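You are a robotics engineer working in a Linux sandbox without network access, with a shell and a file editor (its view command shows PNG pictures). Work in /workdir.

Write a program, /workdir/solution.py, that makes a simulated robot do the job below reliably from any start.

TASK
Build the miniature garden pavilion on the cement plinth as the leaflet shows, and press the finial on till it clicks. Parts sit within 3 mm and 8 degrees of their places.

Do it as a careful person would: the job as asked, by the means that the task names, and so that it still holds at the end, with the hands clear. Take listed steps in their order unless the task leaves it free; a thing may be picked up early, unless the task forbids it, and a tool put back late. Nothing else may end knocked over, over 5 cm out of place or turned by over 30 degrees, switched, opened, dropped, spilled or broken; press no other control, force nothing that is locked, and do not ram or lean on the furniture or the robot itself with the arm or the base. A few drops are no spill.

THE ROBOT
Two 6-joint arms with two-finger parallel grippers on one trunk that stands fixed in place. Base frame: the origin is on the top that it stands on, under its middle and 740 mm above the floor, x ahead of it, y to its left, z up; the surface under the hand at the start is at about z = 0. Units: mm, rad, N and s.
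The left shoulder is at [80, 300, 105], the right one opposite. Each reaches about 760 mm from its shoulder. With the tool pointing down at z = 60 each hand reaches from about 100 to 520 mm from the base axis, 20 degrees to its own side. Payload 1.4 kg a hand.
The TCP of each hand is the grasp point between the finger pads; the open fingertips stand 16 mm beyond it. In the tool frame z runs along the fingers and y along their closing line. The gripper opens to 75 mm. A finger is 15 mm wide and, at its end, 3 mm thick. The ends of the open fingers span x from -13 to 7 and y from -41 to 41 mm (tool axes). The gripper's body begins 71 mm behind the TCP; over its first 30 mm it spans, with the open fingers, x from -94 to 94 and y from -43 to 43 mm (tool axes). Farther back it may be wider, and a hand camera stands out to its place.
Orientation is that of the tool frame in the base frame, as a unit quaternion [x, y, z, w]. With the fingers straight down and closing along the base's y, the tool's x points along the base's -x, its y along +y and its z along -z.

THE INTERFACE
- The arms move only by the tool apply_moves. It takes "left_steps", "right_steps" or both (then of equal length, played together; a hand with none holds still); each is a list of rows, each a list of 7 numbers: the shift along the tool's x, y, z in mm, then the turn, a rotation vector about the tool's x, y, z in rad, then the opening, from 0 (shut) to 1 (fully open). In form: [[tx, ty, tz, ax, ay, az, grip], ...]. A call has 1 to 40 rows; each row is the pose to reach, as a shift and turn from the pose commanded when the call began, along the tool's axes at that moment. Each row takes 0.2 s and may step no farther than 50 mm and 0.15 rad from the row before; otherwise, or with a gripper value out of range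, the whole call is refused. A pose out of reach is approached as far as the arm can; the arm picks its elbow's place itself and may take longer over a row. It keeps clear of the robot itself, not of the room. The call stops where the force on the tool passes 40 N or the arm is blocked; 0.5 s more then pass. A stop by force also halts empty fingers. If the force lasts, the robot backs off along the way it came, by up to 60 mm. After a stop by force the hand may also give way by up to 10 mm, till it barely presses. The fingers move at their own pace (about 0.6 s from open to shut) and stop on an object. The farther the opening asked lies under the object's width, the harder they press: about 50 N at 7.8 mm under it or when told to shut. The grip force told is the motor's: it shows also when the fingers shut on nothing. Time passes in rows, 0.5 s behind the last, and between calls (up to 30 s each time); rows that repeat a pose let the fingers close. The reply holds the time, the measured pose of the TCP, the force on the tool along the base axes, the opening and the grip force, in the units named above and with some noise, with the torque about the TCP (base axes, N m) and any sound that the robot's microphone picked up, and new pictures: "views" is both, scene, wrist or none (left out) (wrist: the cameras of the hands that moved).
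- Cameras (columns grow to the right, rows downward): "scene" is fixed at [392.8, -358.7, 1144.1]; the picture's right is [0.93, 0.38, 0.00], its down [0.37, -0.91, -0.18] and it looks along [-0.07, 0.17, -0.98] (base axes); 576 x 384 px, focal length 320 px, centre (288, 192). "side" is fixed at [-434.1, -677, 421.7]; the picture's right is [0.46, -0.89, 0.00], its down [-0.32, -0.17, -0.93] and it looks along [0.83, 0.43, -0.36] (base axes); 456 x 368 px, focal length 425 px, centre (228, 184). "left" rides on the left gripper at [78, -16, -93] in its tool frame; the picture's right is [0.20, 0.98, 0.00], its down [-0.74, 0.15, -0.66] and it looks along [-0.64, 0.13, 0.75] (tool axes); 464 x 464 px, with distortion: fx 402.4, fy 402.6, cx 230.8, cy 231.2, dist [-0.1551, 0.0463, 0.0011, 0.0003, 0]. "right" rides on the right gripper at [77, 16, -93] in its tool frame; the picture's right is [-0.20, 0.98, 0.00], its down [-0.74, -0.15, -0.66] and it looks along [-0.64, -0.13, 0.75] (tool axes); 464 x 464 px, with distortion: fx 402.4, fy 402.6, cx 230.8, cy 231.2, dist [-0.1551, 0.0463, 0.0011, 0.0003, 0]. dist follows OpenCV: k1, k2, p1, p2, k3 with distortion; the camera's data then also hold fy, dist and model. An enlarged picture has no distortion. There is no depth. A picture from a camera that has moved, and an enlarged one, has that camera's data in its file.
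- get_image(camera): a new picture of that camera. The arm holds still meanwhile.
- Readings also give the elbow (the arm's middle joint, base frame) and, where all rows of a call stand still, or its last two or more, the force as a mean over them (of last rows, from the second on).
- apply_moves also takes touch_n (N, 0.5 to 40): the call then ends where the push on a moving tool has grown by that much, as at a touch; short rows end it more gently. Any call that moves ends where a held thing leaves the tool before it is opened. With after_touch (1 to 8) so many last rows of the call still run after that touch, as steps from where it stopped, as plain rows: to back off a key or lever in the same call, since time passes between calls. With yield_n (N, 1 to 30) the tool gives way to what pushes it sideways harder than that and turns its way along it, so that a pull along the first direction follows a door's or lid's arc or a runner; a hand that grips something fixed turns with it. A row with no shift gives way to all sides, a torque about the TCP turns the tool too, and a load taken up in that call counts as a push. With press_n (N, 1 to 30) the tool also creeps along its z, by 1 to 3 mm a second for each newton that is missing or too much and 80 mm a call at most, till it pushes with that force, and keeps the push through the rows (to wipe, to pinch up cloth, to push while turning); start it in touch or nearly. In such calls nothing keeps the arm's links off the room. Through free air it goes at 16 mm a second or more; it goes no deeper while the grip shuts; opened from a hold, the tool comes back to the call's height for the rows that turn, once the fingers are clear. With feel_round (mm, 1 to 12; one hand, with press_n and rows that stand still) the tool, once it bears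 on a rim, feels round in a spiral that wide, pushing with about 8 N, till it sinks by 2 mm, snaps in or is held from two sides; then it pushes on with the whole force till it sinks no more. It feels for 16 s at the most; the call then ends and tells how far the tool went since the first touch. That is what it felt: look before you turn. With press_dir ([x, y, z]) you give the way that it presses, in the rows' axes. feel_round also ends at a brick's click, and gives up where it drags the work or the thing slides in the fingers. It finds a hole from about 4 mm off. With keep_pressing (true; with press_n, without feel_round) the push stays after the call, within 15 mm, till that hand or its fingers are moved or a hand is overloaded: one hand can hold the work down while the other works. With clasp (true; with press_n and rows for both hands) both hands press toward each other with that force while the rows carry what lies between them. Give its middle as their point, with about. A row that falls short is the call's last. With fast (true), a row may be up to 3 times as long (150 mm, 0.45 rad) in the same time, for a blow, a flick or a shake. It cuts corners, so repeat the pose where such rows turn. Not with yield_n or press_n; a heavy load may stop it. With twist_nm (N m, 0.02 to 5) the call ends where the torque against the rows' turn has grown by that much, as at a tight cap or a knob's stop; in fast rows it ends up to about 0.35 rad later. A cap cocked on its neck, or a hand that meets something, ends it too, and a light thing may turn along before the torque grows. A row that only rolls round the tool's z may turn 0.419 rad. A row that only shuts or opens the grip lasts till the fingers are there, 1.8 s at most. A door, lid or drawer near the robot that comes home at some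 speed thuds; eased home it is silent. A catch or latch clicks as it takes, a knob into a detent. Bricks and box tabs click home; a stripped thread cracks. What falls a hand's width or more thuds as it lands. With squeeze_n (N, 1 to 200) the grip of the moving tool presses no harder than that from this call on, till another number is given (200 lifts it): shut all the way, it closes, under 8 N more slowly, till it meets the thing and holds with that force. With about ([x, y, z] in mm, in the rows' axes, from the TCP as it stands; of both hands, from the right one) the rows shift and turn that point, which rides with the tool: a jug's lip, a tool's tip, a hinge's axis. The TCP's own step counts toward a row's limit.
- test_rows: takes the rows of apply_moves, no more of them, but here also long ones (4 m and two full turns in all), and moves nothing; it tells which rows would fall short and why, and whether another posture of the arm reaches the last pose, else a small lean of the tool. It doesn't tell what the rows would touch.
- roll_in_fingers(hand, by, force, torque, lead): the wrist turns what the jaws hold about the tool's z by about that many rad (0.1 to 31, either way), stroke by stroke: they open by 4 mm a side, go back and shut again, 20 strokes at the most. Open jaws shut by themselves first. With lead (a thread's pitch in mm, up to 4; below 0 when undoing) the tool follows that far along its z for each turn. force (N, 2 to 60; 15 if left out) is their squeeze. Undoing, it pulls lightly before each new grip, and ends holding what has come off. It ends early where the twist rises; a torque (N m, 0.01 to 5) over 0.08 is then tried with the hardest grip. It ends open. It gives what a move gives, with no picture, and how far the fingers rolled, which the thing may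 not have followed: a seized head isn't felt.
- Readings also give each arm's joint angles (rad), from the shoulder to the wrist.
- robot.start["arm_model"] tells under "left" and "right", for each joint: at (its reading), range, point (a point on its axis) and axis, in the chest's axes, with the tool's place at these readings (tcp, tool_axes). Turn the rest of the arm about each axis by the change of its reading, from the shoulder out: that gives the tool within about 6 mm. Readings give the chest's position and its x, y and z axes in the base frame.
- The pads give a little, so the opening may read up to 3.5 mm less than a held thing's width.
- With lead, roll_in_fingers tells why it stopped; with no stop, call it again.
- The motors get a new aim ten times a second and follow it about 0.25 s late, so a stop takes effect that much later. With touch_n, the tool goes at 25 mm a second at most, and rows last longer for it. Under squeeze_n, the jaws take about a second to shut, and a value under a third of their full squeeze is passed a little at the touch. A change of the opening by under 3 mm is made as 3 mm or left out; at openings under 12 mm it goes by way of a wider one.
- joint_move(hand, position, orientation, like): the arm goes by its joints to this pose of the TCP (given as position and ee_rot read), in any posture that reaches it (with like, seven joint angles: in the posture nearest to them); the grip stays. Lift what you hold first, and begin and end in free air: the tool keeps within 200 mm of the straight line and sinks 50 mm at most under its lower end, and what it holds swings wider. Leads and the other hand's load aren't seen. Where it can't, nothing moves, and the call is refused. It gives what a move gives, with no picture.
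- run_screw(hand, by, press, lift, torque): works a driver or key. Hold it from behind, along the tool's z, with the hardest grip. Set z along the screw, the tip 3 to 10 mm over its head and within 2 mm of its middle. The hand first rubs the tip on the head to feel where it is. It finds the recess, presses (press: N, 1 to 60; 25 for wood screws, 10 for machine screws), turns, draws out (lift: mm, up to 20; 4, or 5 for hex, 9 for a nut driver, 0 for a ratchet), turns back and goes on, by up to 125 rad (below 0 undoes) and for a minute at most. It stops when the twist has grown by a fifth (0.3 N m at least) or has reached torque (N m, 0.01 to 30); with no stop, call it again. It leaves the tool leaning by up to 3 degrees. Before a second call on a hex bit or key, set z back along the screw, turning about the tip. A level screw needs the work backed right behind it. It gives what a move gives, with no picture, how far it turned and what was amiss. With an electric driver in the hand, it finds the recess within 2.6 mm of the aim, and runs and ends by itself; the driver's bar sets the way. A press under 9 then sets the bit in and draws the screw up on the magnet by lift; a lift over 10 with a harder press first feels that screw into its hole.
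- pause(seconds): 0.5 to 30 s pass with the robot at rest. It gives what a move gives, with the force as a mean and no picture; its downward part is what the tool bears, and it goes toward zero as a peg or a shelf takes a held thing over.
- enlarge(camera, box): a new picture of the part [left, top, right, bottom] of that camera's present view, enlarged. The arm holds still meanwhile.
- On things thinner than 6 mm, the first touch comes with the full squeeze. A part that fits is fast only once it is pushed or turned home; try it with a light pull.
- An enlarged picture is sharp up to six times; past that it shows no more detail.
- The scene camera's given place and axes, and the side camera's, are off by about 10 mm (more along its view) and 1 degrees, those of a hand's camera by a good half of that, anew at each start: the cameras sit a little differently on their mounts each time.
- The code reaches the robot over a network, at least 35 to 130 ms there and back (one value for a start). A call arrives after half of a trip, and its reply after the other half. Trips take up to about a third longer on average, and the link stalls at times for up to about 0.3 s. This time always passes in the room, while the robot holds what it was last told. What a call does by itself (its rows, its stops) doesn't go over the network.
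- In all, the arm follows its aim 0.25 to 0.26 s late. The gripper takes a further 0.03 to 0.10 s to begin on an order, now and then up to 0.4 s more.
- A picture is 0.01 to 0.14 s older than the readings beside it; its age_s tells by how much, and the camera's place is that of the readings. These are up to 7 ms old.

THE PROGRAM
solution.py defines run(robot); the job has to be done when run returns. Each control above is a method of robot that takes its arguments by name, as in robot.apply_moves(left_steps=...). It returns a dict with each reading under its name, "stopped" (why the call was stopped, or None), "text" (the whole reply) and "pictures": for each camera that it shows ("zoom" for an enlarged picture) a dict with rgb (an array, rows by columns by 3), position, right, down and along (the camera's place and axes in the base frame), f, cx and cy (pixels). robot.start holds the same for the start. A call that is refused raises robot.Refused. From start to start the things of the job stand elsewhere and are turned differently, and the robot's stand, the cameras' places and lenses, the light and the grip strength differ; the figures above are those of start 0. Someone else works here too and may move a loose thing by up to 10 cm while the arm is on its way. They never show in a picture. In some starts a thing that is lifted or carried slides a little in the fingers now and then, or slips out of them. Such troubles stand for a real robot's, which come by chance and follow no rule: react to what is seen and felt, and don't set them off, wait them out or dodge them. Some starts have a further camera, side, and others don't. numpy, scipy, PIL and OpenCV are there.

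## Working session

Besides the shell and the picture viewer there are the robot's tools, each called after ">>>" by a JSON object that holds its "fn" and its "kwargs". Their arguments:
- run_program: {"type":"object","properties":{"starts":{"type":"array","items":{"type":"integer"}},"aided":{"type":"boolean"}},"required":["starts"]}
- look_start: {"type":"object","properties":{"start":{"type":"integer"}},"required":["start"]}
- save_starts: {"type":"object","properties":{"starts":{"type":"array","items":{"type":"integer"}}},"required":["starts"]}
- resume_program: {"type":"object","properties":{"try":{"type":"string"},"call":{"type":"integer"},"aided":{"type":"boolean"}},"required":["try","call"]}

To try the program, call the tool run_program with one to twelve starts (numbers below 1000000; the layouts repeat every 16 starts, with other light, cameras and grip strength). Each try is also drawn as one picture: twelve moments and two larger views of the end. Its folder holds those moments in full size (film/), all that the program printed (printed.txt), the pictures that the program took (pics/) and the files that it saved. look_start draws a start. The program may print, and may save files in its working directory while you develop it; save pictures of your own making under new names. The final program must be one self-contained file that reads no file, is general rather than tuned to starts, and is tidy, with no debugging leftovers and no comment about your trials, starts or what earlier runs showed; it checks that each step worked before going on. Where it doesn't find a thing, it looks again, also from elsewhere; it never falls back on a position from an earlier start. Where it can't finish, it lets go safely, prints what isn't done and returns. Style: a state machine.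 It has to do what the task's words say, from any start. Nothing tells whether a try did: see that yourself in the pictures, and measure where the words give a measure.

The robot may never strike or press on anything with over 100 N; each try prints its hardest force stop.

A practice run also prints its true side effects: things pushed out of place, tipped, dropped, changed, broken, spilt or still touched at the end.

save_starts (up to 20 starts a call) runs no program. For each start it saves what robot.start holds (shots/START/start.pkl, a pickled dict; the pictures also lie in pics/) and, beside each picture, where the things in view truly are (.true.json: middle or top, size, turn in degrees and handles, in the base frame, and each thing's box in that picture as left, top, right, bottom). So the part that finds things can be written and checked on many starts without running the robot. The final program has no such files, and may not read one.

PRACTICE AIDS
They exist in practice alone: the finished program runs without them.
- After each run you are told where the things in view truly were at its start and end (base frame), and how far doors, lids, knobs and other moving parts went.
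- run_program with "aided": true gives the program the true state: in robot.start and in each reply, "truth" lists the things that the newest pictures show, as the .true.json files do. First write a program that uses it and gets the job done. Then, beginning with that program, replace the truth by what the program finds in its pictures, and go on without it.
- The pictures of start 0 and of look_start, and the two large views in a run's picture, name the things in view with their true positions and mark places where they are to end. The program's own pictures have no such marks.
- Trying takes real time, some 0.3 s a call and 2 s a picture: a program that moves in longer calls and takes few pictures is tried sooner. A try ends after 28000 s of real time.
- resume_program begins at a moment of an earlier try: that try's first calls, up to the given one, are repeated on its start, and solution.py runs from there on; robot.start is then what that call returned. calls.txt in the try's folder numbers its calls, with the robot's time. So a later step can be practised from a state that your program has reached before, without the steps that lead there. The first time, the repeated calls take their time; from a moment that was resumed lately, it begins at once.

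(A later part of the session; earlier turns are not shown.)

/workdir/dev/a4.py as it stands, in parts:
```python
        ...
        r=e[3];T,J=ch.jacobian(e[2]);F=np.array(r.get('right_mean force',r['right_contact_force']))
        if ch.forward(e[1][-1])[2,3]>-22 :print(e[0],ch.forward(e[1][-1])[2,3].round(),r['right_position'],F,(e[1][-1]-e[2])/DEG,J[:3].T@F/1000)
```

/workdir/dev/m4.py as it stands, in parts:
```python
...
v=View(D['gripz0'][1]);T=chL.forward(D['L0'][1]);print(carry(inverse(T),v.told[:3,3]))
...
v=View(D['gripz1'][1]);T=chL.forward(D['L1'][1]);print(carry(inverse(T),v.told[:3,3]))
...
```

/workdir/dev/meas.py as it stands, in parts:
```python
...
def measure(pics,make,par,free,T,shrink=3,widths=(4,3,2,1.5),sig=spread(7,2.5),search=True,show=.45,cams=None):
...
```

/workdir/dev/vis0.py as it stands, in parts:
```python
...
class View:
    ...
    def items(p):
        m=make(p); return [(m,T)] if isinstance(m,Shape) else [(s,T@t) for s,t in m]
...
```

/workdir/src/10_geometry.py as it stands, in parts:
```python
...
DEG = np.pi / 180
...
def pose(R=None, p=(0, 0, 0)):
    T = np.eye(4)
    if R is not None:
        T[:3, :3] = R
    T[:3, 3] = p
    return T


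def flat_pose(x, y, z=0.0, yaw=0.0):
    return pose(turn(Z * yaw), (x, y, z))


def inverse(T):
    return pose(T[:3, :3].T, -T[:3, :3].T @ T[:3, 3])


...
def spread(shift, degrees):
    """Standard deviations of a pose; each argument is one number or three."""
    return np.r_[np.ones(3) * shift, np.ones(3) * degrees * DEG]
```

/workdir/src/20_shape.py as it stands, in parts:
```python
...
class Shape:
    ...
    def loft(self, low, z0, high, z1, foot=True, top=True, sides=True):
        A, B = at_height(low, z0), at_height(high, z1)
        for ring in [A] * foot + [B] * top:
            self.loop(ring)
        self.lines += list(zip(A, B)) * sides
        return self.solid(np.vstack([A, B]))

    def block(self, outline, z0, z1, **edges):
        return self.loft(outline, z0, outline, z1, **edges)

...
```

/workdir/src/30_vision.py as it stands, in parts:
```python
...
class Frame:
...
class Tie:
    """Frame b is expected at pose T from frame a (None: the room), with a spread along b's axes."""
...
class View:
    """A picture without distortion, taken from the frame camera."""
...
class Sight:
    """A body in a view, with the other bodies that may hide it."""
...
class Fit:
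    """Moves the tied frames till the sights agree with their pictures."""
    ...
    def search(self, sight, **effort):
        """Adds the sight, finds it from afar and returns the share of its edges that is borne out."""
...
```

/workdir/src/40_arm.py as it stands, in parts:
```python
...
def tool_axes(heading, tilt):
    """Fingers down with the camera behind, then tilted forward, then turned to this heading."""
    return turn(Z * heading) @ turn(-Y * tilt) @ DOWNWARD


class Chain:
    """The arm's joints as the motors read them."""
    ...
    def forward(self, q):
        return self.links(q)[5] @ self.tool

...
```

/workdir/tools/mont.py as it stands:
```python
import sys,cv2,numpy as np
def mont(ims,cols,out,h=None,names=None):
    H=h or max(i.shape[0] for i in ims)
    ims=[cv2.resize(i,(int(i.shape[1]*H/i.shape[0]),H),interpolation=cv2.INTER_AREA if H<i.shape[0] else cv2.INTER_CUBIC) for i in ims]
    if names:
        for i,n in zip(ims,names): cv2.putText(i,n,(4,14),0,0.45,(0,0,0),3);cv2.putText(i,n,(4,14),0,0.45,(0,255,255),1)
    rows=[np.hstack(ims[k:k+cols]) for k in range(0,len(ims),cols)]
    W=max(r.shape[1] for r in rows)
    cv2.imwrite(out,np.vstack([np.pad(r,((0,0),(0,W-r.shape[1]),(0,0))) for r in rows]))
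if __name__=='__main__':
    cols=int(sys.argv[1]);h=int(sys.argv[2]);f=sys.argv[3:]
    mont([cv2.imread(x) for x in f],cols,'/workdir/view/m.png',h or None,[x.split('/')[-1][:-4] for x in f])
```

```bash
cd /workdir; cat src/30_vision.py src/40_arm.py; cat dev/core.py dev/pa.py
```

```text
# ----------------------------------------------------------------------------
# Vision: shapes are fitted to the edges in pictures. Cameras and bodies are
# frames with a pose; ties say what is known of those poses beforehand.
# ----------------------------------------------------------------------------

class Frame:
    def __init__(self, T, shape=None, name=""):
        self.T, self.shape, self.name = T, shape, name


class Tie:
    """Frame b is expected at pose T from frame a (None: the room), with a spread along b's axes."""

    def __init__(self, a, b, sigma, T=None):
        self.a, self.b = a, b
        self.T = inverse(self.origin()) @ b.T if T is None else T
        self.weight = np.diag(1 / sigma) if sigma.ndim == 1 else np.linalg.inv(np.linalg.cholesky(sigma))

    def origin(self):
        return np.eye(4) if self.a is None else self.a.T

    def strain(self):
        return self.weight @ gap(self.origin() @ self.T, self.b.T)


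class View:
    """A picture without distortion, taken from the frame camera."""

    def __init__(self, picture, camera=None):
        axes = nearest_rotation(np.array([picture[k] for k in ("right", "down", "along")], float).T)
        self.told = pose(axes, picture["position"])
        self.camera = camera or Frame(self.told.copy())
        self.f, self.centre = picture["f"], np.array([picture["cx"], picture["cy"]]) - 0.5
        self.rgb = np.ascontiguousarray(picture["rgb"])
        self.size = np.array(self.rgb.shape[1::-1])
        self.image = cv2.GaussianBlur(np.log(self.rgb.astype(np.float32) + 25), (0, 0), 0.8)
        self.grain = float(np.median(np.linalg.norm(self.image[2::3, ::3] - self.image[:-2:3, ::3], axis=2))) / 2
        self._coarse = {}

    def project(self, points):
        Q = carry(inverse(self.camera.T), points)
        return Q[..., :2] / np.maximum(Q[..., 2:], 1.0) * self.f + self.centre

    def ray(self, pixel):
        return unit(self.camera.T[:3, :3] @ np.r_[(np.asarray(pixel) - self.centre) / self.f, 1])

    def ground(self, pixel, z):
        ray, eye = self.ray(pixel), self.camera.T[:3, 3]
        return eye + ray * (z - eye[2]) / ray[2]

    def contains(self, pixels, border=4):
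        return ((pixels > border) & (pixels < self.size - 1 - border)).all(-1)

    def edge_offsets(self, pixels, normals, reach):
        """For each pixel: how far along its normal edges of the same direction lie, and how sure each is."""
        steps = np.arange(-reach - 2, reach + 3)
        along = normals[:, ::-1] * [1, -1]
        strips = []
        for side in (-2, 0, 2):
            at = (pixels[:, None] + normals[:, None] * steps[:, None] + side * along[:, None]).astype(np.float32)
            strips.append(cv2.remap(self.image, at[..., 0], at[..., 1], cv2.INTER_LINEAR, borderMode=cv2.BORDER_REPLICATE))
        mean = sum(strips) / 3
        across = np.linalg.norm(mean[:, 2:] - mean[:, :-2], axis=2) / 2
        lengthwise = np.linalg.norm(strips[2] - strips[0], axis=2)[:, 2:-2] / 4
        a, b, c = across[:, :-2], across[:, 1:-1], across[:, 2:]
        floor = 0.005 + 1.2 * self.grain
        peak = (b >= a) & (b > c) & (b > floor) & (lengthwise < 0.5 * b + self.grain)
        offsets = steps[2:-2] + np.clip(0.5 * (a - c) / np.minimum(a - 2 * b + c, -1e-9), -1, 1)
        return offsets, np.where(peak, np.minimum(np.sqrt(b / (5 * floor)), 1), 0)

    def coarse_edges(self, shrink):
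        """Smooth maps of the edges in 12 directions, on a grid that is shrink pixels wide."""
        if shrink not in self._coarse:
            small = cv2.resize(self.image, None, fx=1 / shrink, fy=1 / shrink, interpolation=cv2.INTER_AREA)
            gx, gy = cv2.Sobel(small, cv2.CV_32F, 1, 0) / 8, cv2.Sobel(small, cv2.CV_32F, 0, 1) / 8
            maps = []
            for a in np.arange(12) * np.pi / 12:
                across = np.linalg.norm(gx * np.cos(a) + gy * np.sin(a), axis=2)
                along = np.linalg.norm(gy * np.cos(a) - gx * np.sin(a), axis=2)
                edge = np.sqrt(np.clip((across - 1.5 * along - 0.5 * self.grain) / 0.08, 0, 1))
                maps.append(cv2.GaussianBlur(edge, (0, 0), 0.8) - 0.7 * cv2.GaussianBlur(edge, (0, 0), 4))
            self._coarse[shrink] = np.array(maps, np.float32)
        return self._coarse[shrink]


class Sight:
    """A body in a view, with the other bodies that may hide it."""

    def __init__(self, view, body, others=(), slack=0.0):
        self.view, self.body, self.slack = view, body, slack
        self.others = [o for o in others if o is not body]
        self.points = np.zeros((0, 3))
        self.offsets = None

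    def sample(self, step=5.0):
        """Spreads points over the edges that show."""
        view, T = self.view, self.body.T
        eye = carry(inverse(T), view.camera.T[:3, 3])
        lines = self.body.shape.edges(eye)
        lines = lines[(carry(inverse(view.camera.T) @ T, lines)[..., 2] > 15).all(1)]
        ends = view.project(carry(T, lines))
        span = np.linalg.norm(ends[:, 1] - ends[:, 0], axis=1) + 1e-9
        marks = np.r_[0, np.cumsum(np.minimum(span, 1500))]
        at = np.arange(step / 2, marks[-1], step)
        line = np.searchsorted(marks, at) - 1
        share = (at - marks[line]) / np.diff(marks)[line]
        points = lines[line, 0] + (lines[line, 1] - lines[line, 0]) * share[:, None]
        normals = ((ends[:, 1] - ends[:, 0]) / span[:, None])[line, ::-1] * [-1, 1]
        keep = np.flatnonzero(view.contains(view.project(carry(T, points))))
        keep = keep[~self.body.shape.hides(points[keep], eye)]
        for other in self.others:
            into = inverse(other.T)
            keep = keep[~other.shape.hides(carry(into @ T, points[keep]), carry(into, view.camera.T[:3, 3]),
                                           getattr(other, "halo", -0.12))]
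        self.points, self.normals = points[keep], normals[keep]
        self.offsets = None

    def pixels(self):
        return self.view.project(carry(self.body.T, self.points))

    def measure(self, reach):
        self.sample()
        if len(self.points):
            self.start = self.pixels()
            self.offsets, self.sureness = self.view.edge_offsets(self.start, self.normals, reach)

    def misses(self, width):
        """How far each point is from the edge that suits it best, and that edge's weight."""
        left = self.offsets - ((self.pixels() - self.start) * self.normals).sum(1)[:, None]
        weight = self.sureness / (1 + (left / width) ** 2) ** 2
        rows, best = np.arange(len(left)), weight.argmax(1)
        return left[rows, best], weight[rows, best]

    def rates(self, directions):
        """How the points move along these picture directions as the body and the camera change."""
        to_camera = inverse(self.view.camera.T) @ self.body.T
        Q = carry(to_camera, self.points)
        g = np.c_[directions, -(directions * Q[:, :2]).sum(1) / Q[:, 2]] * self.view.f / Q[:, 2:]
        local = g @ to_camera[:3, :3]
        return [(self.body, np.c_[local, np.cross(self.points, local)]),
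                (self.view.camera, -np.c_[g, np.cross(Q, g)])]

    def support(self):
        """The share of the edges that the picture bears out, and how many points that rests on."""
        self.measure(3)
        if self.offsets is None:
            return 0.0, 0
        return float(self.misses(1.6)[1].mean()), len(self.points)


class Fit:
    """Moves the tied frames till the sights agree with their pictures."""
    EDGE_NOISE = 1.5

    def __init__(self, ties, sights=()):
        self.ties, self.sights = list(ties), list(sights)
        self.frames = list({id(t.b): t.b for t in self.ties}.values())

    def _rows(self, rates):
        J = np.zeros((len(rates[0][1]), 6 * len(self.frames)))
        for frame, block in rates:
            for k, free in enumerate(self.frames):
                if free is frame:
                    J[:, 6 * k:6 * k + 6] += block
        return J

    def _system(self, sights, width):
        H, g = 0, 0
        for tie in self.ties:
            J = self._rows([(tie.b, tie.weight), (tie.a, -tie.weight @ adjoint(inverse(tie.b.T) @ tie.origin()))])
            H, g = H + J.T @ J, g - J.T @ tie.strain()
        for sight in sights:
            if sight.offsets is not None:
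                miss, weight = sight.misses(width)
                J = self._rows(sight.rates(sight.normals))
                weighted = J.T * weight / max(self.EDGE_NOISE, width) ** 2
                H, g = H + weighted @ J, g + weighted @ miss
        return H, g

    def _move(self, change):
        for frame, part in zip(self.frames, change.reshape(-1, 6)):
            frame.T = nudge(frame.T, part)

    def state(self):
        return [frame.T for frame in self.frames]

    def restore(self, state):
        for frame, T in zip(self.frames, state):
            frame.T = T

    def strain(self):
        return sum(length(tie.strain()) ** 2 for tie in self.ties)

    def refine(self, widths=(2.5, 1.2), renew=None):
        for width in widths:
            for sight in renew or self.sights:
                sight.measure(int(2.5 * width) + 1)
            for _ in range(4):
                self._move(np.linalg.solve(*self._system(self.sights, width)))

    def covariance(self, frame, seen_from=None):
        C = np.linalg.inv(self._system(self.sights, 1.2)[0])
        rates = [(frame, np.eye(6))]
        if seen_from is not None:
            rates.append((seen_from, -adjoint(inverse(frame.T) @ seen_from.T)))
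        J = self._rows(rates)
        return J @ C @ J.T

    def guesses(self, sight, count=6, draws=120):
        """The likeliest changes of the frames that lay the sight's edges on edges of its picture."""
        sight.sample(7.0)
        if len(sight.points) < 8:
            return []
        keep = np.linspace(0, len(sight.points) - 1, min(len(sight.points), 220)).astype(int)
        sight.points, sight.normals = sight.points[keep], sight.normals[keep]
        pixels = sight.pixels()
        H = self._system([s for s in self.sights if s is not sight], 1.2)[0]
        C = np.linalg.inv(H)
        J = np.stack([self._rows(sight.rates(np.tile(d, (len(keep), 1)))) for d in np.eye(2)], 1)
        slide = J.mean(0)
        S = slide @ C @ slide.T + np.eye(2)
        gain = C @ slide.T @ np.linalg.inv(S)
        shrink = 3 if np.ptp(pixels, axis=0).max() > 130 else 2
        reach = np.minimum(np.ceil(3 * np.sqrt(np.diag(S)) / shrink), 50).astype(int) + 1
        grid = np.stack(np.meshgrid(*[np.arange(-r, r + 1) for r in reach]), -1)
        unlikely = 0.004 * np.einsum("...i,ij,...j", grid * shrink, np.linalg.inv(S), grid * shrink)
        margin = reach.max() + 1
        maps = np.pad(sight.view.coarse_edges(shrink), ((0, 0), (margin, margin), (margin, margin)))
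        windows = np.lib.stride_tricks.sliding_window_view(maps, grid.shape[:2], axis=(1, 2))
        layer = np.round(np.arctan2(sight.normals[:, 1], sight.normals[:, 0]) * 12 / np.pi).astype(int) % 12
        random, root = np.random.default_rng(0), np.linalg.cholesky(C)
        found = [(-np.inf, np.zeros(len(C)))]
        for k in range(draws):
            later = k > draws // 2
            around = sorted(found, key=lambda f: -f[0])[k % 5][1] if later else 0
            change = around + root @ random.normal(size=len(C)) * (0.4 if later else 1.1) * (k > 0)
            change -= gain @ slide @ change
            cells = np.round((pixels + J @ change + 0.5) / shrink - 0.5).astype(int) + margin - reach
            cells = np.clip(cells, 0, np.array(windows.shape[2:0:-1]) - 1)
            score = windows[layer, cells[:, 1], cells[:, 0]].mean(0) - unlikely
            best = np.unravel_index(score.argmax(), score.shape)
            found.append((score[best], change + gain @ (grid[best] * shrink)))
        chosen = []
        for _, change in sorted(found, key=lambda f: -f[0]):
            if all(np.sqrt(((J @ (change - other)) ** 2).sum(1).mean()) > 3 for other in chosen):
                chosen.append(change)
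                if len(chosen) == count:
                    break
        return chosen

    def search(self, sight, **effort):
        """Adds the sight, finds it from afar and returns the share of its edges that is borne out."""
        if sight not in self.sights:
            self.sights.append(sight)
        start, best = self.state(), (-np.inf, self.state())
        for change in self.guesses(sight, **effort):
            self._move(change)
            self.refine((4.0, 2.2, 1.2), [sight])
            share, count = sight.support()
            merit = share * min(count / 12, 1) - 0.003 * self.strain()
            if merit > best[0]:
                best = merit, self.state()
            self.restore(start)
        self.restore(best[1])
        self.refine((1.2,))
        return sight.support()[0]


# ----------------------------------------------------------------------------
# The arm: kinematics, calibration, and moves that allow for the joints' friction.
# ----------------------------------------------------------------------------

JOINTS = [0, 1, 3, 4, 5, 6]
FULL_GAP = 75.0
DOWNWARD = np.diag([-1.0, 1.0, -1.0])


def tool_axes(heading, tilt):
    """Fingers down with the camera behind, then tilted forward, then turned to this heading."""
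    return turn(Z * heading) @ turn(-Y * tilt) @ DOWNWARD


class Chain:
    """The arm's joints as the motors read them."""

    def __init__(self, start, side):
        model, chest = start["arm_model"][side], np.array(start["chest position"])
        self.rest, self.limits = np.array(model["at"])[JOINTS], np.array(model["range"])[JOINTS]
        self.points = np.array(model["point"])[JOINTS] + chest
        self.axes = np.array([unit(a) for a in np.array(model["axis"])[JOINTS]])
        self.tool = pose(nearest_rotation(np.array(model["tool_axes"]).T), np.array(model["tcp"]) + chest)

    def links(self, q):
        """How each link has moved from where it is at rest."""
        T, moved = np.eye(4), []
        for axis, point, angle in zip(self.axes, self.points, q - self.rest):
            R = turn(axis * angle)
            T = T @ pose(R, point - R @ point)
            moved.append(T)
        return np.array(moved)

    def forward(self, q):
        return self.links(q)[5] @ self.tool

    def jacobian(self, q):
        links = self.links(q)
        T = links[5] @ self.tool
        axes = np.einsum("kij,kj->ki", links[:, :3, :3], self.axes)
        points = np.einsum("kij,kj->ki", links[:, :3, :3], self.points) + links[:, :3, 3]
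        return T, np.vstack([np.cross(axes, T[:3, 3] - points).T, axes.T])

    def solve(self, T, q=None):
        """The joint angles for a pose, limits aside, or None."""
        if q is None:
            away = (T[:3, 3] - 200 * T[:3, 2] - self.points[0])[:2]
            q = np.r_[np.arctan2(away[1], away[0]) * self.axes[0, 2], self.rest[1:]]
        q, scale = np.array(q, float), np.array([1, 1, 1, 200, 200, 200.0])
        for _ in range(30):
            now, J = self.jacobian(q)
            error = np.r_[T[:3, 3] - now[:3, 3], cv2.Rodrigues(T[:3, :3] @ now[:3, :3].T)[0].ravel()] * scale
            if length(error) < 0.02:
                return q
            J = J * scale[:, None]
            step = np.linalg.solve(J.T @ J + 20 * np.eye(6), J.T @ error)
            q += step * min(1, 0.5 / np.abs(step).max())
        return None

    def room(self, q):
        """How far the joint that is nearest to an end of its range is from it."""
        return float(np.minimum(q - self.limits[:, 0], self.limits[:, 1] - q).min())

import glob,sys,pickle,json,time
sys.path.insert(0,'/workdir/tools')
from mont import mont
for _f in sorted(glob.glob('/workdir/src/[0-9]*.py')):
    exec(compile(open(_f).read(),_f,'exec'))
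def draw(sights,scale=1,view=None):
    v=view or sights[0].view
    im=cv2.resize(v.rgb[:,:,::-1].copy(),None,fx=scale,fy=scale,interpolation=cv2.INTER_AREA if scale<1 else cv2.INTER_CUBIC)
    for s in sights:
        s=Sight(s.view,s.body,s.others);s.sample(3/scale)
        for p in ((s.pixels()+.5)*scale-.5): im[int(np.clip(round(p[1]),0,im.shape[0]-1)),int(np.clip(round(p[0]),0,im.shape[1]-1))]=(0,255,0)
    return im

import pickle
LOG=[]
class A:
    def __init__(s,robot,side):
        s.r,s.side=robot,side;s.ch=Chain(robot.start,side);s.note(robot.start);s.aim=None;s.grip=1.0
        s.band=np.array([.4,1.0,1.1,.7,.8,.7])*DEG
    def note(s,r):
        s.last=r;s.q=np.array(r[s.side+'_joint angles'])[JOINTS]
        if r['stopped'] or 'reach' in r['text']: print('!!',r['text'])
    def jump(s,T):
        s.note(s.r.joint_move(hand=s.side,position=T[:3,3].tolist(),orientation=Rotation.from_matrix(T[:3,:3]).as_quat().tolist()))
        s.aim=s.ch.solve(T,s.q)
    def rows(s,aims,**kw):
        T0=s.ch.forward(s.aim);full=[s.aim]
        for a in aims:
            d=gap(s.ch.forward(full[-1]),s.ch.forward(a));n=int(max(length(d[:3])/45,length(d[3:])/.14))+1
            full+=list(np.linspace(full[-1],a,n+1)[1:])
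        aims=full[1:]
        s.note(s.r.apply_moves(**{s.side+'_steps':[[*gap(T0,s.ch.forward(a)).tolist(),s.grip] for a in aims]},**kw));s.aim=aims[-1].copy()
        LOG.append((s.tag,np.array(aims),s.q,{k:v for k,v in s.last.items() if k not in('pictures','text')}))
    def pause(s,t):
        s.note(s.r.pause(seconds=t));LOG.append((s.tag+'_p',s.aim[None],s.q,{k:v for k,v in s.last.items() if k not in('pictures','text')}))
    def shot(s,tag,box=(0,0,464,464),cam=None):
        p=s.r.enlarge(camera=cam or s.side,box=list(box))['pictures']['zoom'];LOG.append((tag,p,s.q,{k:v for k,v in s.last.items() if k not in('pictures','text')}));cv2.imwrite(tag+'.png',p['rgb'][:,:,::-1])

MOUNT={'right':pose(np.array([[-0.202, -0.7394, -0.6423], [0.9794, -0.1529, -0.1321], [-0.0005, -0.6557, 0.755]]),[77.5,16.3,-93.8]),'left':pose(np.array([[0.2041, -0.7384, -0.6427], [0.9789, 0.1548, 0.1331], [0.0012, -0.6563, 0.7545]]),[77.5,-16,-93.8])}
def see(side,P,dist,heading,tilt,up=0.):
    R=tool_axes(heading*DEG,tilt*DEG);M=MOUNT[side]
    return pose(R,np.array(P,float)-R@M[:3,:3]@unit([0,-up,1])*dist-R@M[:3,3])
def line(a,T,n=6):
    T0=a.ch.forward(a.aim);d=gap(T0,T);q=a.aim;out=[]
    for f in np.linspace(0,1,n+1)[1:]:
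        q=a.ch.solve(nudge(T0,d*f),q);out.append(q)
    a.rows(out+[q])
def hold(a,g): a.grip=g;a.rows([a.aim]*6)
```

```bash
cd /workdir; cat dev/meas.py dev/mock.py; cat tools/build.sh tools/mont.py; ls runs/010_start13 runs/009_start13 runs/005_start1 | head -120; cat shots/0/pics/*scene.true.json | head -80
```

```text
from core import *
from scipy.optimize import least_squares
M=pickle.load(open('/workdir/runs/005_start1/mos.pkl','rb'))
def small(p,k):
    q=dict(p);q['rgb']=cv2.resize(p['rgb'],None,fx=1/k,fy=1/k,interpolation=cv2.INTER_AREA);q['f']=p['f']/k;q['cx']=p['cx']/k;q['cy']=p['cy']/k;return q
def merge(items):
    s=Shape()
    for sh,T in items:
        s.corners+=[carry(T,c) for c in sh.corners];s.lines+=[tuple(carry(T,np.array(l))) for l in sh.lines]
    return s
def measure(pics,make,par,free,T,shrink=3,widths=(4,3,2,1.5),sig=spread(7,2.5),search=True,show=.45,cams=None):
    par=dict(par);V=[]
    def bodies(p):
        m=make(p);return [Frame(T,m)] if isinstance(m,Shape) else [Frame(T@t,s) for s,t in m]
    for i,p in enumerate(pics):
        v=View(small(p,shrink));B=bodies(par)
        if cams: v.camera.T=cams[i]
        b=B[0] if len(B)==1 else Frame(np.eye(4),merge([(x.shape,x.T) for x in B]))
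        if search: print('search',round(Fit([Tie(None,v.camera,sig)]).search(Sight(v,b),count=10,draws=200),2),(v.camera.T[:3,3]-v.told[:3,3]).round(1))
        V.append(View(p,v.camera))
    for w in widths:
        obs=[];B=bodies(par)
        for v in V:
            for k,b in enumerate(B):
                s=Sight(v,b,B);s.measure(int(3*w)+1)
                if s.offsets is None: continue
                miss,wt=s.misses(w);ok=wt>.05
                E=b.shape.edges(carry(inverse(b.T),v.camera.T[:3,3]));d=E[:,1]-E[:,0]
                t=np.clip(((s.points[:,None]-E[:,0])*d).sum(2)/((d*d).sum(1)+1e-9),0,1)
                j=np.linalg.norm(E[:,0]+t[...,None]*d-s.points[:,None],axis=2).argmin(1)
                obs.append((v,k,j[ok],t[np.arange(len(j)),j][ok],(s.pixels()+s.normals*miss[:,None])[ok],s.normals[ok]))
        C0={id(v):v.camera.T for v in V};cache={}
        def res(x):
            key=tuple(x[:len(free)])
            if key not in cache:
                B=bodies({**par,**dict(zip(free,key))});cache[key]=[np.pad(carry(B[k].T,B[k].shape.edges(carry(inverse(B[k].T),C0[id(v)][:3,3]))),((0,6),(0,0),(0,0))) for v,k,*_ in obs]
            for i,v in enumerate(V): v.camera.T=nudge(C0[id(v)],x[len(free)+6*i:][:6]*[1,1,1,.005,.005,.005])
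            out=[((v.project(E[j,0]+(E[j,1]-E[j,0])*t[:,None])-uv)*n).sum(1) for E,(v,k,j,t,uv,n) in zip(cache[key],obs)]
            return np.concatenate(out+[gap(v.told,v.camera.T)/sig*.5 for v in V]+[(x[:len(free)]-[par[k] for k in free])*.3])
        r=least_squares(res,np.r_[[par[k] for k in free],np.zeros(6*len(V))],loss='cauchy',f_scale=w/2,max_nfev=10);res(r.x)
        par.update(zip(free,r.x))
    print('res',np.median(np.abs(r.fun)).round(2),len(r.fun),{k:round(float(par[k]),2) for k in free})
    B=bodies(par)
    return par,V,[draw([Sight(v,b,B) for b in B],show) for v in V]
def crop(im,v,P,r,show):
    c=(v.project(np.array(P,float))*show).astype(int);r=int(r*show)
    return np.pad(im,((r,r),(r,r),(0,0)))[c[1]:c[1]+2*r,c[0]:c[0]+2*r]
from core import *
import runpy,os
class Mock:
    def __init__(s,n):
        s.start=pickle.load(open(f'/workdir/shots/{n}/start.pkl','rb'));s.r=dict(s.start);s.ch={h:Chain(s.start,h) for h in('left','right')};s.T={}
    def put(s,h,T):
        q=s.ch[h].solve(T,np.array(s.r[h+'_joint angles'])[JOINTS])
        if q is None or s.ch[h].room(q)<0.02: print('UNREACH',h,T[:3,3].round(),None if q is None else q.round(2));return dict(s.r)
        s.T[h]=T;s.r[h+'_joint angles']=np.insert(q,2,0);return dict(s.r)
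    def joint_move(s,hand,position,orientation): return s.put(hand,pose(Rotation.from_quat(orientation).as_matrix(),position))
    def apply_moves(s,**k):
        h='left' if 'left_steps' in k else 'right';return s.put(h,nudge(s.T[h],np.array(k[h+'_steps'][-1][:6])))
    def pause(s,seconds): return dict(s.r)
    def enlarge(s,**k): return {'pictures':{'zoom':s.start['pictures']['left']}}
os.chdir('/tmp');runpy.run_path('/workdir/solution.py')['run'](Mock(int(sys.argv[1])))
#!/bin/bash
cd /workdir; cat src/[0-9]*.py "$@" > solution.py; python3 -m py_compile solution.py
import sys,cv2,numpy as np
def mont(ims,cols,out,h=None,names=None):
    H=h or max(i.shape[0] for i in ims)
    ims=[cv2.resize(i,(int(i.shape[1]*H/i.shape[0]),H),interpolation=cv2.INTER_AREA if H<i.shape[0] else cv2.INTER_CUBIC) for i in ims]
    if names:
        for i,n in zip(ims,names): cv2.putText(i,n,(4,14),0,0.45,(0,0,0),3);cv2.putText(i,n,(4,14),0,0.45,(0,255,255),1)
    rows=[np.hstack(ims[k:k+cols]) for k in range(0,len(ims),cols)]
    W=max(r.shape[1] for r in rows)
    cv2.imwrite(out,np.vstack([np.pad(r,((0,0),(0,W-r.shape[1]),(0,0))) for r in rows]))
if __name__=='__main__':
    cols=int(sys.argv[1]);h=int(sys.argv[2]);f=sys.argv[3:]
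    mont([cv2.imread(x) for x in f],cols,'/workdir/view/m.png',h or None,[x.split('/')[-1][:-4] for x in f])
runs/005_start1:
calls.txt
film
film.png
finA.png
finB.png
frameA.png
frameB.png
mos.pkl
pics
plinthB.png
plinthC.png
postA.png
postB.png
printed.txt
rackB.png
rackC.png
roofA.png
scene.png
solution.py
sroofA.png
sroofB.png
stepA.png
stepB.png
stoolA.png
tableA.png

runs/009_start13:
calls.txt
film
film.png
fing0.3.png
fing0.6.png
fing0.png
fing1.png
fingz0.3.png
fingz0.6.png
fingz0.png
fingz1.png
grip0.png
grip1.png
grip2.png
gripz0.png
gripz1.png
gripz2.png
log.pkl
pics
printed.txt
sceneL.png
sideL.png
solution.py

runs/010_start13:
calls.txt
film
film.png
grip0.png
grip1.png
grip2.png
grip3.png
gripz0.png
gripz1.png
gripz2.png
gripz3.png
gripz4.png
log.pkl
pics
post0.png
post1.png
post_held.png
printed.txt
rail0.png
rail1.png
rail_held.png
roof0.png
roof1.png
roof_held.png
solution.py
sroof0.png
sroof1.png
sroof_held.png
step0.png
step1.png
step_held.png
stool0.png
stool1.png
stool_held.png
table0.png
table1.png
table_held.png
{"time_s": 0.0, "things": [{"name": "cement plinth", "centre": [510.0, -194.0, 15.0], "size": [164.0, 194.0, 30.0], "yaw": -82.0, "tilt": 0, "foot_top_z": [0.0, 30.0], "box": [313, 186, 371, 244]}, {"name": "step block", "centre": [376.0, -632.0, 10.0], "size": [46.0, 32.0, 20.0], "yaw": 25.0, "tilt": 0, "foot_top_z": [0.0, 20.0], "box": [249, 312, 263, 324]}, {"name": "miniature table", "centre": [354.0, -449.0, 19.0], "size": [31.0, 31.0, 37.0], "yaw": 28.0, "tilt": 0, "foot_top_z": [0.0, 37.0], "box": [266, 261, 276, 270]}, {"name": "drum stool", "centre": [397.0, -544.0, 13.0], "size": [16.0, 16.0, 25.0], "yaw": -108.0, "tilt": 0, "foot_top_z": [0.0, 25.0]}, {"name": "drum stool", "centre": [521.0, -589.0, 13.0], "size": [16.0, 16.0,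 25.0], "yaw": 21.0, "tilt": 0, "foot_top_z": [0.0, 25.0]}, {"name": "grooved post", "centre": [255.0, 179.0, 56.0], "size": [16.0, 16.0, 100.0], "yaw": -117.0, "tilt": 0, "foot_top_z": [6.0, 106.0], "box": [309, 85, 317, 101]}, {"name": "grooved post", "centre": [227.0, 126.0, 56.0], "size": [16.0, 16.0, 100.0], "yaw": -117.0, "tilt": 0, "foot_top_z": [6.0, 106.0], "box": [297, 96, 304, 111]}, {"name": "grooved post", "centre": [200.0, 73.0, 56.0], "size": [16.0, 16.0, 100.0], "yaw": -117.0, "tilt": 0, "foot_top_z": [6.0, 106.0], "box": [285, 106, 291, 121]}, {"name": "grooved post", "centre": [172.0, 19.0, 56.0], "size": [16.0, 16.0, 100.0], "yaw": -117.0, "tilt": 0, "foot_top_z": [6.0, 106.0], "box": [272, 116, 279, 131]}, {"name": "low railing", "centre": [283.0, 125.0, 22.0], "size": [91.0, 4.0, 32.0], "yaw": -117.0, "tilt": 0, "foot_top_z": [6.0, 38.0], "box": [304, 104, 324, 121]}, {"name": "low railing", "centre": [232.0, 27.0, 22.0], "size": [91.0, 4.0, 32.0], "yaw": -117.0, "tilt": 0, "foot_top_z": [6.0, 38.0], "box": [282, 122, 301, 139]}, {"name": "lattice screen", "centre": [295.0, 57.0, 41.0], "size": [91.0, 4.0, 70.0], "yaw": -117.0, "tilt": 0, "foot_top_z": [6.0, 76.0], "box": [300, 117, 321, 138]}, {"name": "beam frame", "centre": [262.0, -192.0, 6.0], "size": [118.0, 118.0, 12.0], "yaw": 44.0, "tilt": 0, "foot_top_z": [0.0, 12.0], "box": [255, 168, 297, 201]}, {"name": "large roof", "centre": [589.0, -449.0, 32.0], "size": [156.0, 156.0, 64.0], "yaw": -143.0, "tilt": 0, "foot_top_z": [0.0, 64.0], "box": [306, 263, 362, 321]}, {"name": "small roof", "centre": [125.0, -453.0, 25.0], "size": [86.0, 86.0, 49.0], "yaw": 103.0, "tilt": 0, "foot_top_z": [0.0, 49.0], "box": [198, 226, 226, 255]}, {"name": "finial", "centre": [319.0, -377.0, 7.0], "size": [15.0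, 15.0, 27.0], "yaw": -143.0, "tilt": 97, "foot_top_z": [-2.0, 16.0]}]}
```

View /workdir/start0/pics/000_scene.png

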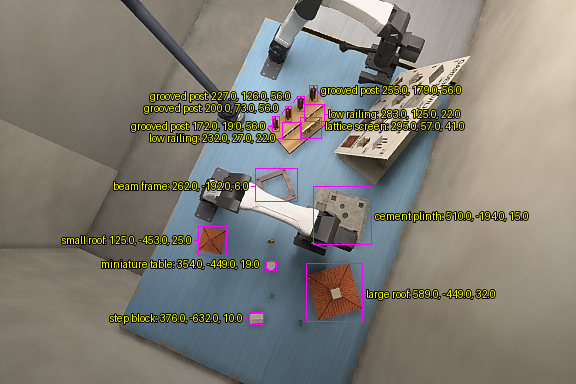

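```bash
cd /workdir; R=runs/010_start13; python3 tools/mont.py 4 400 $R/roof0.png $R/roof1.png $R/roof_held.png $R/sroof0.png $R/sroof1.png $R/sroof_held.png $R/post_held.png $R/rail_held.png $R/stool_held.png $R/table_held.png $R/step_held.png $R/post1.png; cat $R/solution.py | sed -n '/^import pickle/,$p' | tail -60
```

```text
        if r['stopped'] or 'reach' in r['text']: print('!!',r['text'])
    def jump(s,T):
        s.note(s.r.joint_move(hand=s.side,position=T[:3,3].tolist(),orientation=Rotation.from_matrix(T[:3,:3]).as_quat().tolist()))
        s.aim=s.ch.solve(T,s.q)
    def rows(s,aims,**kw):
        T0=s.ch.forward(s.aim);full=[s.aim]
        for a in aims:
            d=gap(s.ch.forward(full[-1]),s.ch.forward(a));n=int(max(length(d[:3])/45,length(d[3:])/.14))+1
            full+=list(np.linspace(full[-1],a,n+1)[1:])
        aims=full[1:]
        s.note(s.r.apply_moves(**{s.side+'_steps':[[*gap(T0,s.ch.forward(a)).tolist(),s.grip] for a in aims]},**kw));s.aim=aims[-1].copy()
        LOG.append((s.tag,np.array(aims),s.q,{k:v for k,v in s.last.items() if k not in('pictures','text')}))
    def pause(s,t):
        s.note(s.r.pause(seconds=t));LOG.append((s.tag+'_p',s.aim[None],s.q,{k:v for k,v in s.last.items() if k not in('pictures','text')}))
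    def shot(s,tag,box=(0,0,464,464),cam=None):
        p=s.r.enlarge(camera=cam or s.side,box=list(box))['pictures']['zoom'];LOG.append((tag,p,s.q,{k:v for k,v in s.last.items() if k not in('pictures','text')}));cv2.imwrite(tag+'.png',p['rgb'][:,:,::-1])

MOUNT={'right':pose(np.array([[-0.202, -0.7394, -0.6423], [0.9794, -0.1529, -0.1321], [-0.0005, -0.6557, 0.755]]),[77.5,16.3,-93.8]),'left':pose(np.array([[0.2041, -0.7384, -0.6427], [0.9789, 0.1548, 0.1331], [0.0012, -0.6563, 0.7545]]),[77.5,-16,-93.8])}
def see(side,P,dist,heading,tilt,up=0.):
    R=tool_axes(heading*DEG,tilt*DEG);M=MOUNT[side]
    return pose(R,np.array(P,float)-R@M[:3,:3]@unit([0,-up,1])*dist-R@M[:3,3])
def line(a,T,n=6):
    T0=a.ch.forward(a.aim);d=gap(T0,T);q=a.aim;out=[]
    for f in np.linspace(0,1,n+1)[1:]:
        q=a.ch.solve(nudge(T0,d*f),q);out.append(q)
    a.rows(out+[q])
def hold(a,g): a.grip=g;a.rows([a.aim]*6)
def run(robot):
    LOG.append(('start',robot.start))
    R,L=A(robot,'right'),A(robot,'left');R.tag='r';L.tag='l'
    TP=lambda h,t,p:pose(tool_axes(h*DEG,t*DEG),p)
    L.jump(TP(0,25,[380,250,200]));R.jump(TP(20,30,[330,-230,220]))
    R.jump(see('right',[360,70,200],370,50,62,.25))
    for k,(hd,tl) in enumerate(((-37,12),(52,8),(-128,-5),(10,10))):
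        L.jump(TP(hd,tl,[360,70,135]));L.pause(1);LOG.append((f'L{k}',L.q));R.pause(.5)
        R.shot(f'grip{k}');R.shot(f'gripz{k}',(130,10,330,210))
    hold(L,.2);R.shot(f'gripz4',(130,10,330,210));hold(L,1)
    L.jump(TP(-20,30,[330,230,230]));L.jump(see('left',[340,-70,190],330,-60,52,.2))
    R.jump(TP(0,30,[330,-280,220]))
    for name,xy,z,hd in(('roof',(414,-315),52,2),('sroof',(295,-464),35,-35),('table',(200,-219),33,30),('step',(202,-372),20,43),('stool',(537,-457),20,-18)):
        tl=12 if name=='stool' else 0
        R.grip=.8;R.jump(TP(hd,tl+8,[*xy,125]));line(R,TP(hd,tl,[*xy,z]));hold(R,0);print(name,R.last['right_finger_gap'],R.last['right_grip_force'])
        line(R,TP(hd,tl+8,[*xy,125]));R.shot(name+'_held')
        R.jump(TP(30,30,[320,-200,210]))
        for k,(h2,t2) in enumerate(((80,60),(45,30))):
            R.jump(TP(h2,t2,[330,-90,200]));R.pause(.5)
            L.shot(f'{name}{k}',(120,40,340,260) if 'roof' in name else (170,90,290,210))
        R.jump(TP(30,30,[320,-200,210]))
        R.jump(TP(hd,tl+8,[*xy,125]));line(R,TP(hd,tl,[*xy,z+2]));hold(R,.8);line(R,TP(hd,tl+8,[*xy,125]))
    R.jump(TP(20,30,[330,-230,220]));R.jump(see('right',[340,30,180],330,55,52,.2));hold(R,1)
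    L.jump(TP(-20,30,[330,230,230]))
    for name,xy,z,hd in(('post',(216,55),80,-76),('rail',(257,101),36,-76)):
        L.grip=.5;L.jump(TP(hd,10,[*xy,170]));line(L,TP(hd,0,[*xy,z]));hold(L,0);print(name,L.last['left_finger_gap'],L.last['left_grip_force'])
        line(L,TP(hd,0,[*xy,z+40]));line(L,TP(hd,15,[*xy,200]));L.shot(name+'_held')
        for k,(h2,t2) in enumerate(((-80,60),(-40,30))):
            L.jump(TP(h2,t2,[330,80,210]));L.pause(.5)
            R.shot(f'{name}{k}',(150,60,330,240))
        if name=='post':
            L.jump(TP(0,15,[340,250,160]));line(L,TP(0,0,[340,250,76]));hold(L,.6);line(L,TP(0,15,[340,250,180]))
    pickle.dump(LOG,open('log.pkl','wb'))
```

View /workdir/view/m.png

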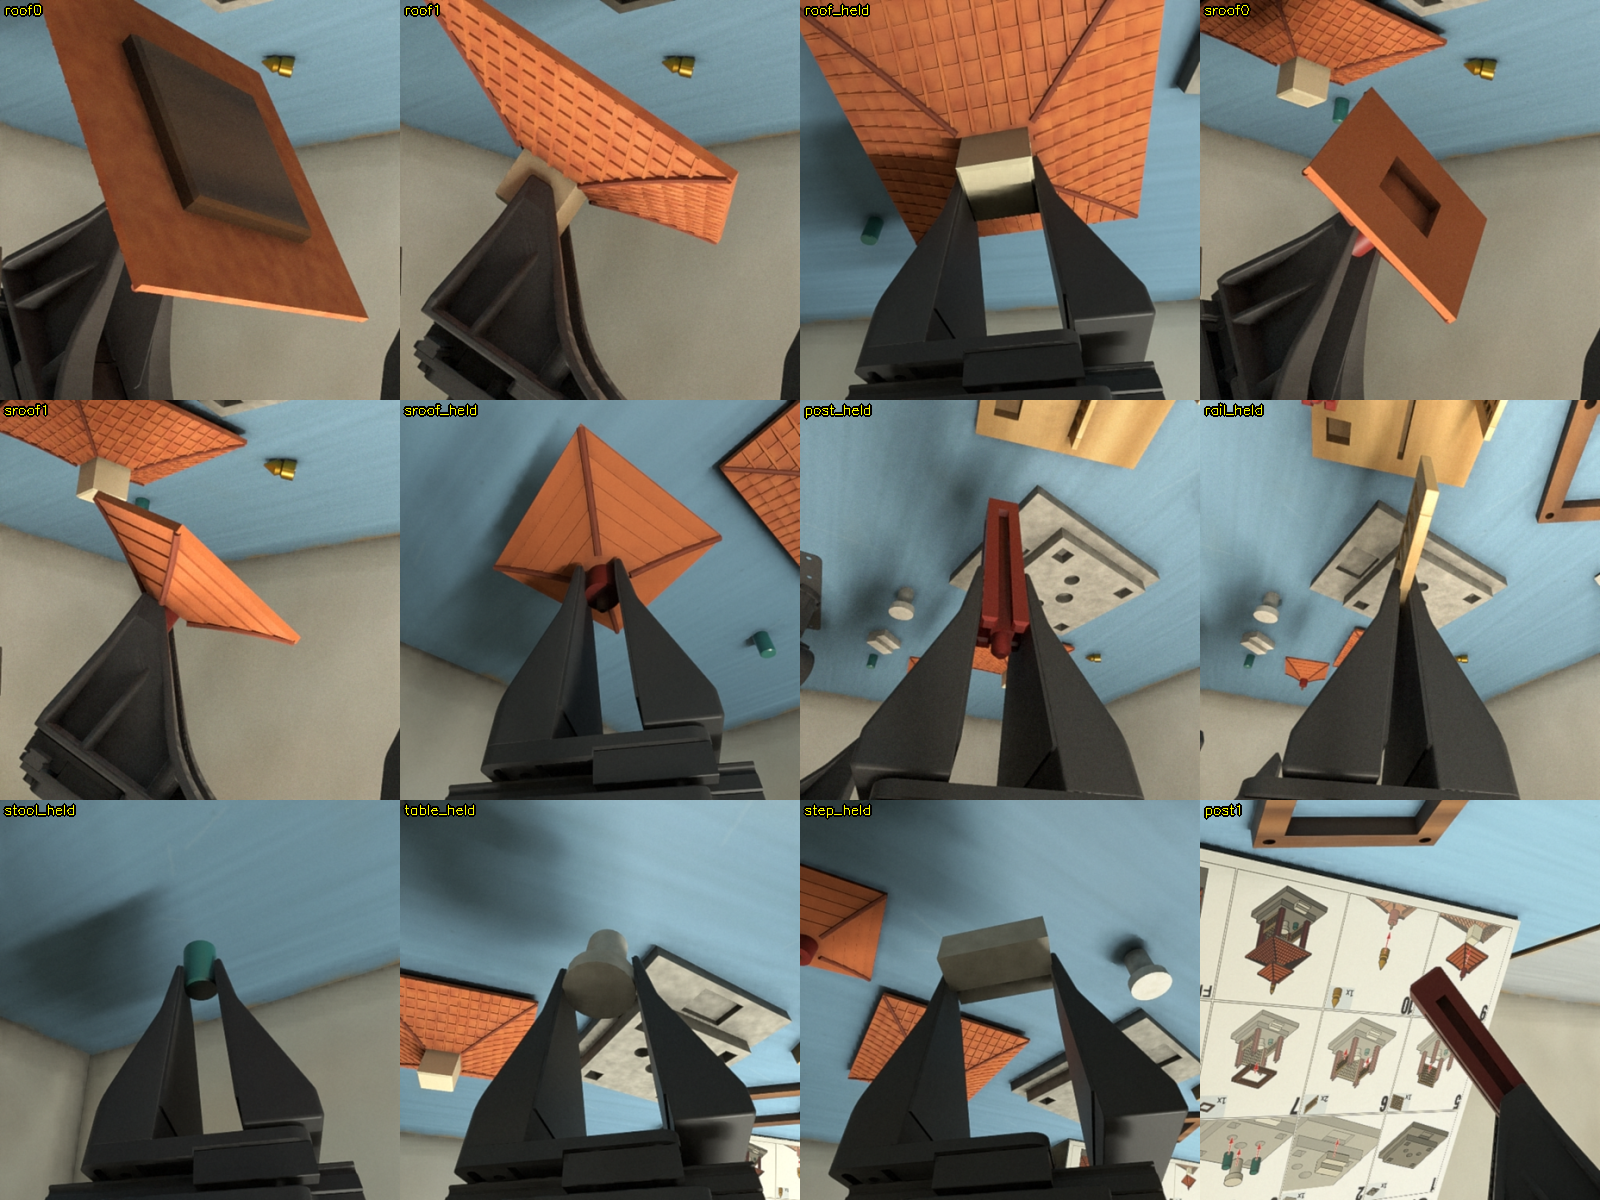

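```bash
cd /workdir; cat dev/m4.py | head -60; cat dev/m_plinth.py; python3 - <<'E'
import pickle
M=pickle.load(open('/workdir/runs/005_start1/mos.pkl','rb'))
print({k:(v['rgb'].shape,round(v['f'])) for k,v in M.items() if isinstance(v,dict) and 'rgb' in v})
L=pickle.load(open('/workdir/runs/010_start13/log.pkl','rb'))
print([l[0] for l in L if l[0] not in('r','l','r_p','l_p')])
E
cat shots/1/pics/*scene.true.json | python3 -c "
import json,sys
for t in json.load(sys.stdin)['things']: print(t['name'],t['centre'],t['yaw'])"
```

```text
from meas import *
L9=pickle.load(open('/workdir/runs/009_start13/log.pkl','rb'));L10=pickle.load(open('/workdir/runs/010_start13/log.pkl','rb'))
D9={e[0]:e for e in L9};D={e[0]:e for e in L10}
chL=Chain(L10[0][1],'left');chR=Chain(L10[0][1],'right')
def rectify(v,T,org,a,b,ra,rb,k=4):
    g=np.mgrid[rb[0]:rb[1]:1/k,ra[0]:ra[1]:1/k];P=org+g[1][...,None]*a+g[0][...,None]*b
    uv=v.project(carry(T,P)).astype(np.float32);im=cv2.remap(v.rgb[:,:,::-1],uv[...,0],uv[...,1],cv2.INTER_CUBIC)
    im=(255*(im/255.)**.55).astype(np.uint8)
    for x in range(-200,200,10):
        c=(0,0,255) if x==0 else (0,150,0)
        im[::3,int(np.clip((x-ra[0])*k,0,im.shape[1]-1))]=c;im[int(np.clip((x-rb[0])*k,0,im.shape[0]-1)),::3]=c
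    return im
out=[]
v=View(D['gripz0'][1]);T=chL.forward(D['L0'][1]);print(carry(inverse(T),v.told[:3,3]))
out.append(rectify(v,T,np.array([0,-40.,0]),X,Z,(-110,50),(-120,30)))
v=View(D['gripz1'][1]);T=chL.forward(D['L1'][1]);print(carry(inverse(T),v.told[:3,3]))
out.append(rectify(v,T,np.array([5,0.,0]),Y,Z,(-80,80),(-120,30)))
v=View(D9['fingz1'][1]);T=chR.forward(D9['fingz1'][2])
im=v.rgb[:,:,::-1];out.append(cv2.resize((255*(im[190:,:]/255.)**.5).astype(np.uint8),None,fx=1.5,fy=1.5))
mont(out,3,'/workdir/view/m.png',600)
from vis0 import *
from mont import mont
M=pickle.load(open('/workdir/runs/005_start1/mos.pkl','rb'))
L=dict(pickle.load(open('/workdir/runs/004_start1/log.pkl','rb')))
T=onTable(190,-91,-91)@onTable(0,15,0)
def make(p):
    s=Shape()
    s.block(rect(164,194,0,p['by']),0,p['h1'],foot=False).block(rect(p['u'],p['u2']),p['h1'],30)
    for x in(-1,1):
        for y in(-1,1):
            s.loop(atz(rect(p['sq'],p['sq'],x*p['a'],y*p['a2']),30))
        s.loop(atz(circ(p['rs'],x*p['sx'],p['sy'],48),30))
    s.loop(atz(circ(p['rt'],0,p['ty'],48),30))
    s.loop(atz(rect(p['rw'],p['rd'],0,p['ry']),p['h1']))
    return s
par=dict(by=-15,h1=15,u=136,u2=136,sq=17,a=50,a2=50,rs=8.7,sx=30,sy=-11,rt=10.5,ty=8,rw=47,rd=33,ry=-88)
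V=[View(M['plinthB']),View(M['plinthC'])]+[View(L['plinth'+k]['pictures']['right']) for k in 'ABC']
for v in V: print(coarse(v,make(par),T,R=200 if v.f>1000 else 60))
bundle(V[:2],make,par,[],T,radii=(40,30,20,12))
bundle(V[2:],make,par,[],T,radii=(12,8,6))
par=bundle(V[:2],make,par,list(par),T,radii=(14,10,8,5,4))
par=bundle(V,make,par,list(par),T,radii=(4,3))
for v in V:
    D=v.T@inv(v.T0);print((v.T[:3,3]-v.T0[:3,3]).round(1),np.degrees(logr(D[:3,:3])).round(2))
mont([draw(v,[(make(par),T)],.6) for v in V[:2]],2,'/workdir/view/m.png')
pickle.dump([v.T for v in V],open('/workdir/dev/plinthviews.pkl','wb'))
{'plinthB': ((1386, 1397, 3), 1775), 'plinthC': ((1386, 1397, 3), 1775), 'tableA': ((926, 931, 3), 1826), 'roofA': ((1386, 1397, 3), 1775), 'sroofA': ((926, 931, 3), 1826), 'sroofB': ((926, 931, 3), 1826), 'stepA': ((926, 931, 3), 1826), 'stepB': ((926, 931, 3), 1826), 'finA': ((1384, 1391, 3), 2726), 'finB': ((1384, 1391, 3), 2726), 'stoolA': ((926, 931, 3), 1826), 'frameA': ((1386, 1397, 3), 1775), 'frameB': ((1386, 1397, 3), 1775), 'rackB': ((1386, 1397, 3), 1775), 'rackC': ((1386, 1397, 3), 1775), 'postA': ((1384, 1391, 3), 2726), 'postB': ((1384, 1391, 3), 2726), 'scene': ((384, 576, 3), 3092)}
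['start', 'L0', 'grip0', 'gripz0', 'L1', 'grip1', 'gripz1', 'L2', 'grip2', 'gripz2', 'L3', 'grip3', 'gripz3', 'gripz4', 'roof_held', 'roof0', 'roof1', 'sroof_held', 'sroof0', 'sroof1', 'table_held', 'table0', 'table1', 'step_held', 'step0', 'step1', 'stool_held', 'stool0', 'stool1', 'post_held', 'post0', 'post1', 'rail_held', 'rail0', 'rail1']
cement plinth [190.0, -91.0, 15.0] -91.0
step block [353.0, -373.0, 10.0] 19.0
miniature table [296.0, 41.0, 19.0] -15.0
drum stool [644.0, -73.0, 13.0] 149.0
drum stool [539.0, -352.0, 13.0] -121.0
grooved post [218.0, 298.0, 56.0] -94.0
grooved post [214.0, 238.0, 56.0] -94.0
grooved post [210.0, 178.0, 56.0] -94.0
grooved post [206.0, 118.0, 56.0] -94.0
low railing [266.0, 260.0, 22.0] -94.0
low railing [258.0, 150.0, 22.0] -94.0
lattice screen [304.0, 202.0, 41.0] -94.0
beam frame [416.0, 309.0, 6.0] -165.0
large roof [427.0, -197.0, 32.0] 11.0
small roof [451.0, -358.0, 25.0] 10.0
finial [267.0, -324.0, 7.0] -25.0
```

```bash
cd /workdir; cat > dev/m5.py <<'E'
from meas import *
L10=pickle.load(open('/workdir/runs/010_start13/log.pkl','rb'));D={e[0]:e for e in L10}
R=rectangle
def roof(p):
    s=Shape()
    s.loft(R(p['sp']-2*p['ch'],p['sp']-2*p['ch']),0,R(p['sp'],p['sp']),p['chh'])
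    s.block(R(p['sp'],p['sp']),p['chh'],p['e0'],foot=False)
    s.block(R(156,156),p['e0'],p['e1'])
    s.loft(R(156,156),p['e1'],R(p['t'],p['t']),p['h'],foot=False,sides=False,top=False)
    s.block(R(p['b'],p['b']),p['h'],p['bh']).loft(R(p['b'],p['b']),p['bh'],R(p['b']-2*p['bc'],p['b']-2*p['bc']),64,foot=False)
    return s
par=dict(sp=83,ch=3,chh=3,e0=8,e1=11.7,t=32,h=44,b=30,bh=62.5,bc=1.5)
ims=[]
if sys.argv[1]=='a':
    T=flat_pose(427,-197,0,11*DEG)
    p,V,im=measure([M['roofA']],roof,par,['e0','e1','h','b','bh','bc'],T,show=.6);ims+=im
    print(V[0].camera.T[:3,3]-V[0].told[:3,3])
    mont(ims,2,'/workdir/view/m.png',830)
else:
    chR=Chain(L10[0][1],'right')
    out=[]
    for k in('roof0','roof1'):
        rd=D[k][3] if 'right_position' in D[k][3] else None
        i=[e[0] for e in L10].index(k);q=L10[i-1][2];Tt=chR.forward(q)
        G=inverse(pose(tool_axes(2*DEG,0),[414,-315,52]))@flat_pose(414,-315,0,2*DEG)
        v=View(D[k][1]);b=Frame(Tt@G,roof(par))
        print(Fit([Tie(None,b,spread(10,5))]).search(Sight(v,b),count=20,draws=400))
        P=dict(D[k][1]);big=dict(P,rgb=cv2.resize(P['rgb'],None,fx=2,fy=2,interpolation=cv2.INTER_CUBIC),f=P['f']*2,cx=P['cx']*2,cy=P['cy']*2)
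        p,V,im=measure([big],roof,par,['sp','ch','chh','e0','e1'] if k=='roof0' else ['h','b','bh','e1'],b.T,search=False,show=.9);out+=im
    mont(out,2,'/workdir/view/m.png',800)
E
cd dev; python3 m5.py b
```

```text
0.6387690842813984
res 0.23 1177 {'sp': 82.7, 'ch': 1.99, 'chh': 2.13, 'e0': 8.02, 'e1': 12.01}
0.6680454508208588
res 0.17 467 {'h': 43.76, 'b': 30.03, 'bh': 62.64, 'e1': 11.51}
```

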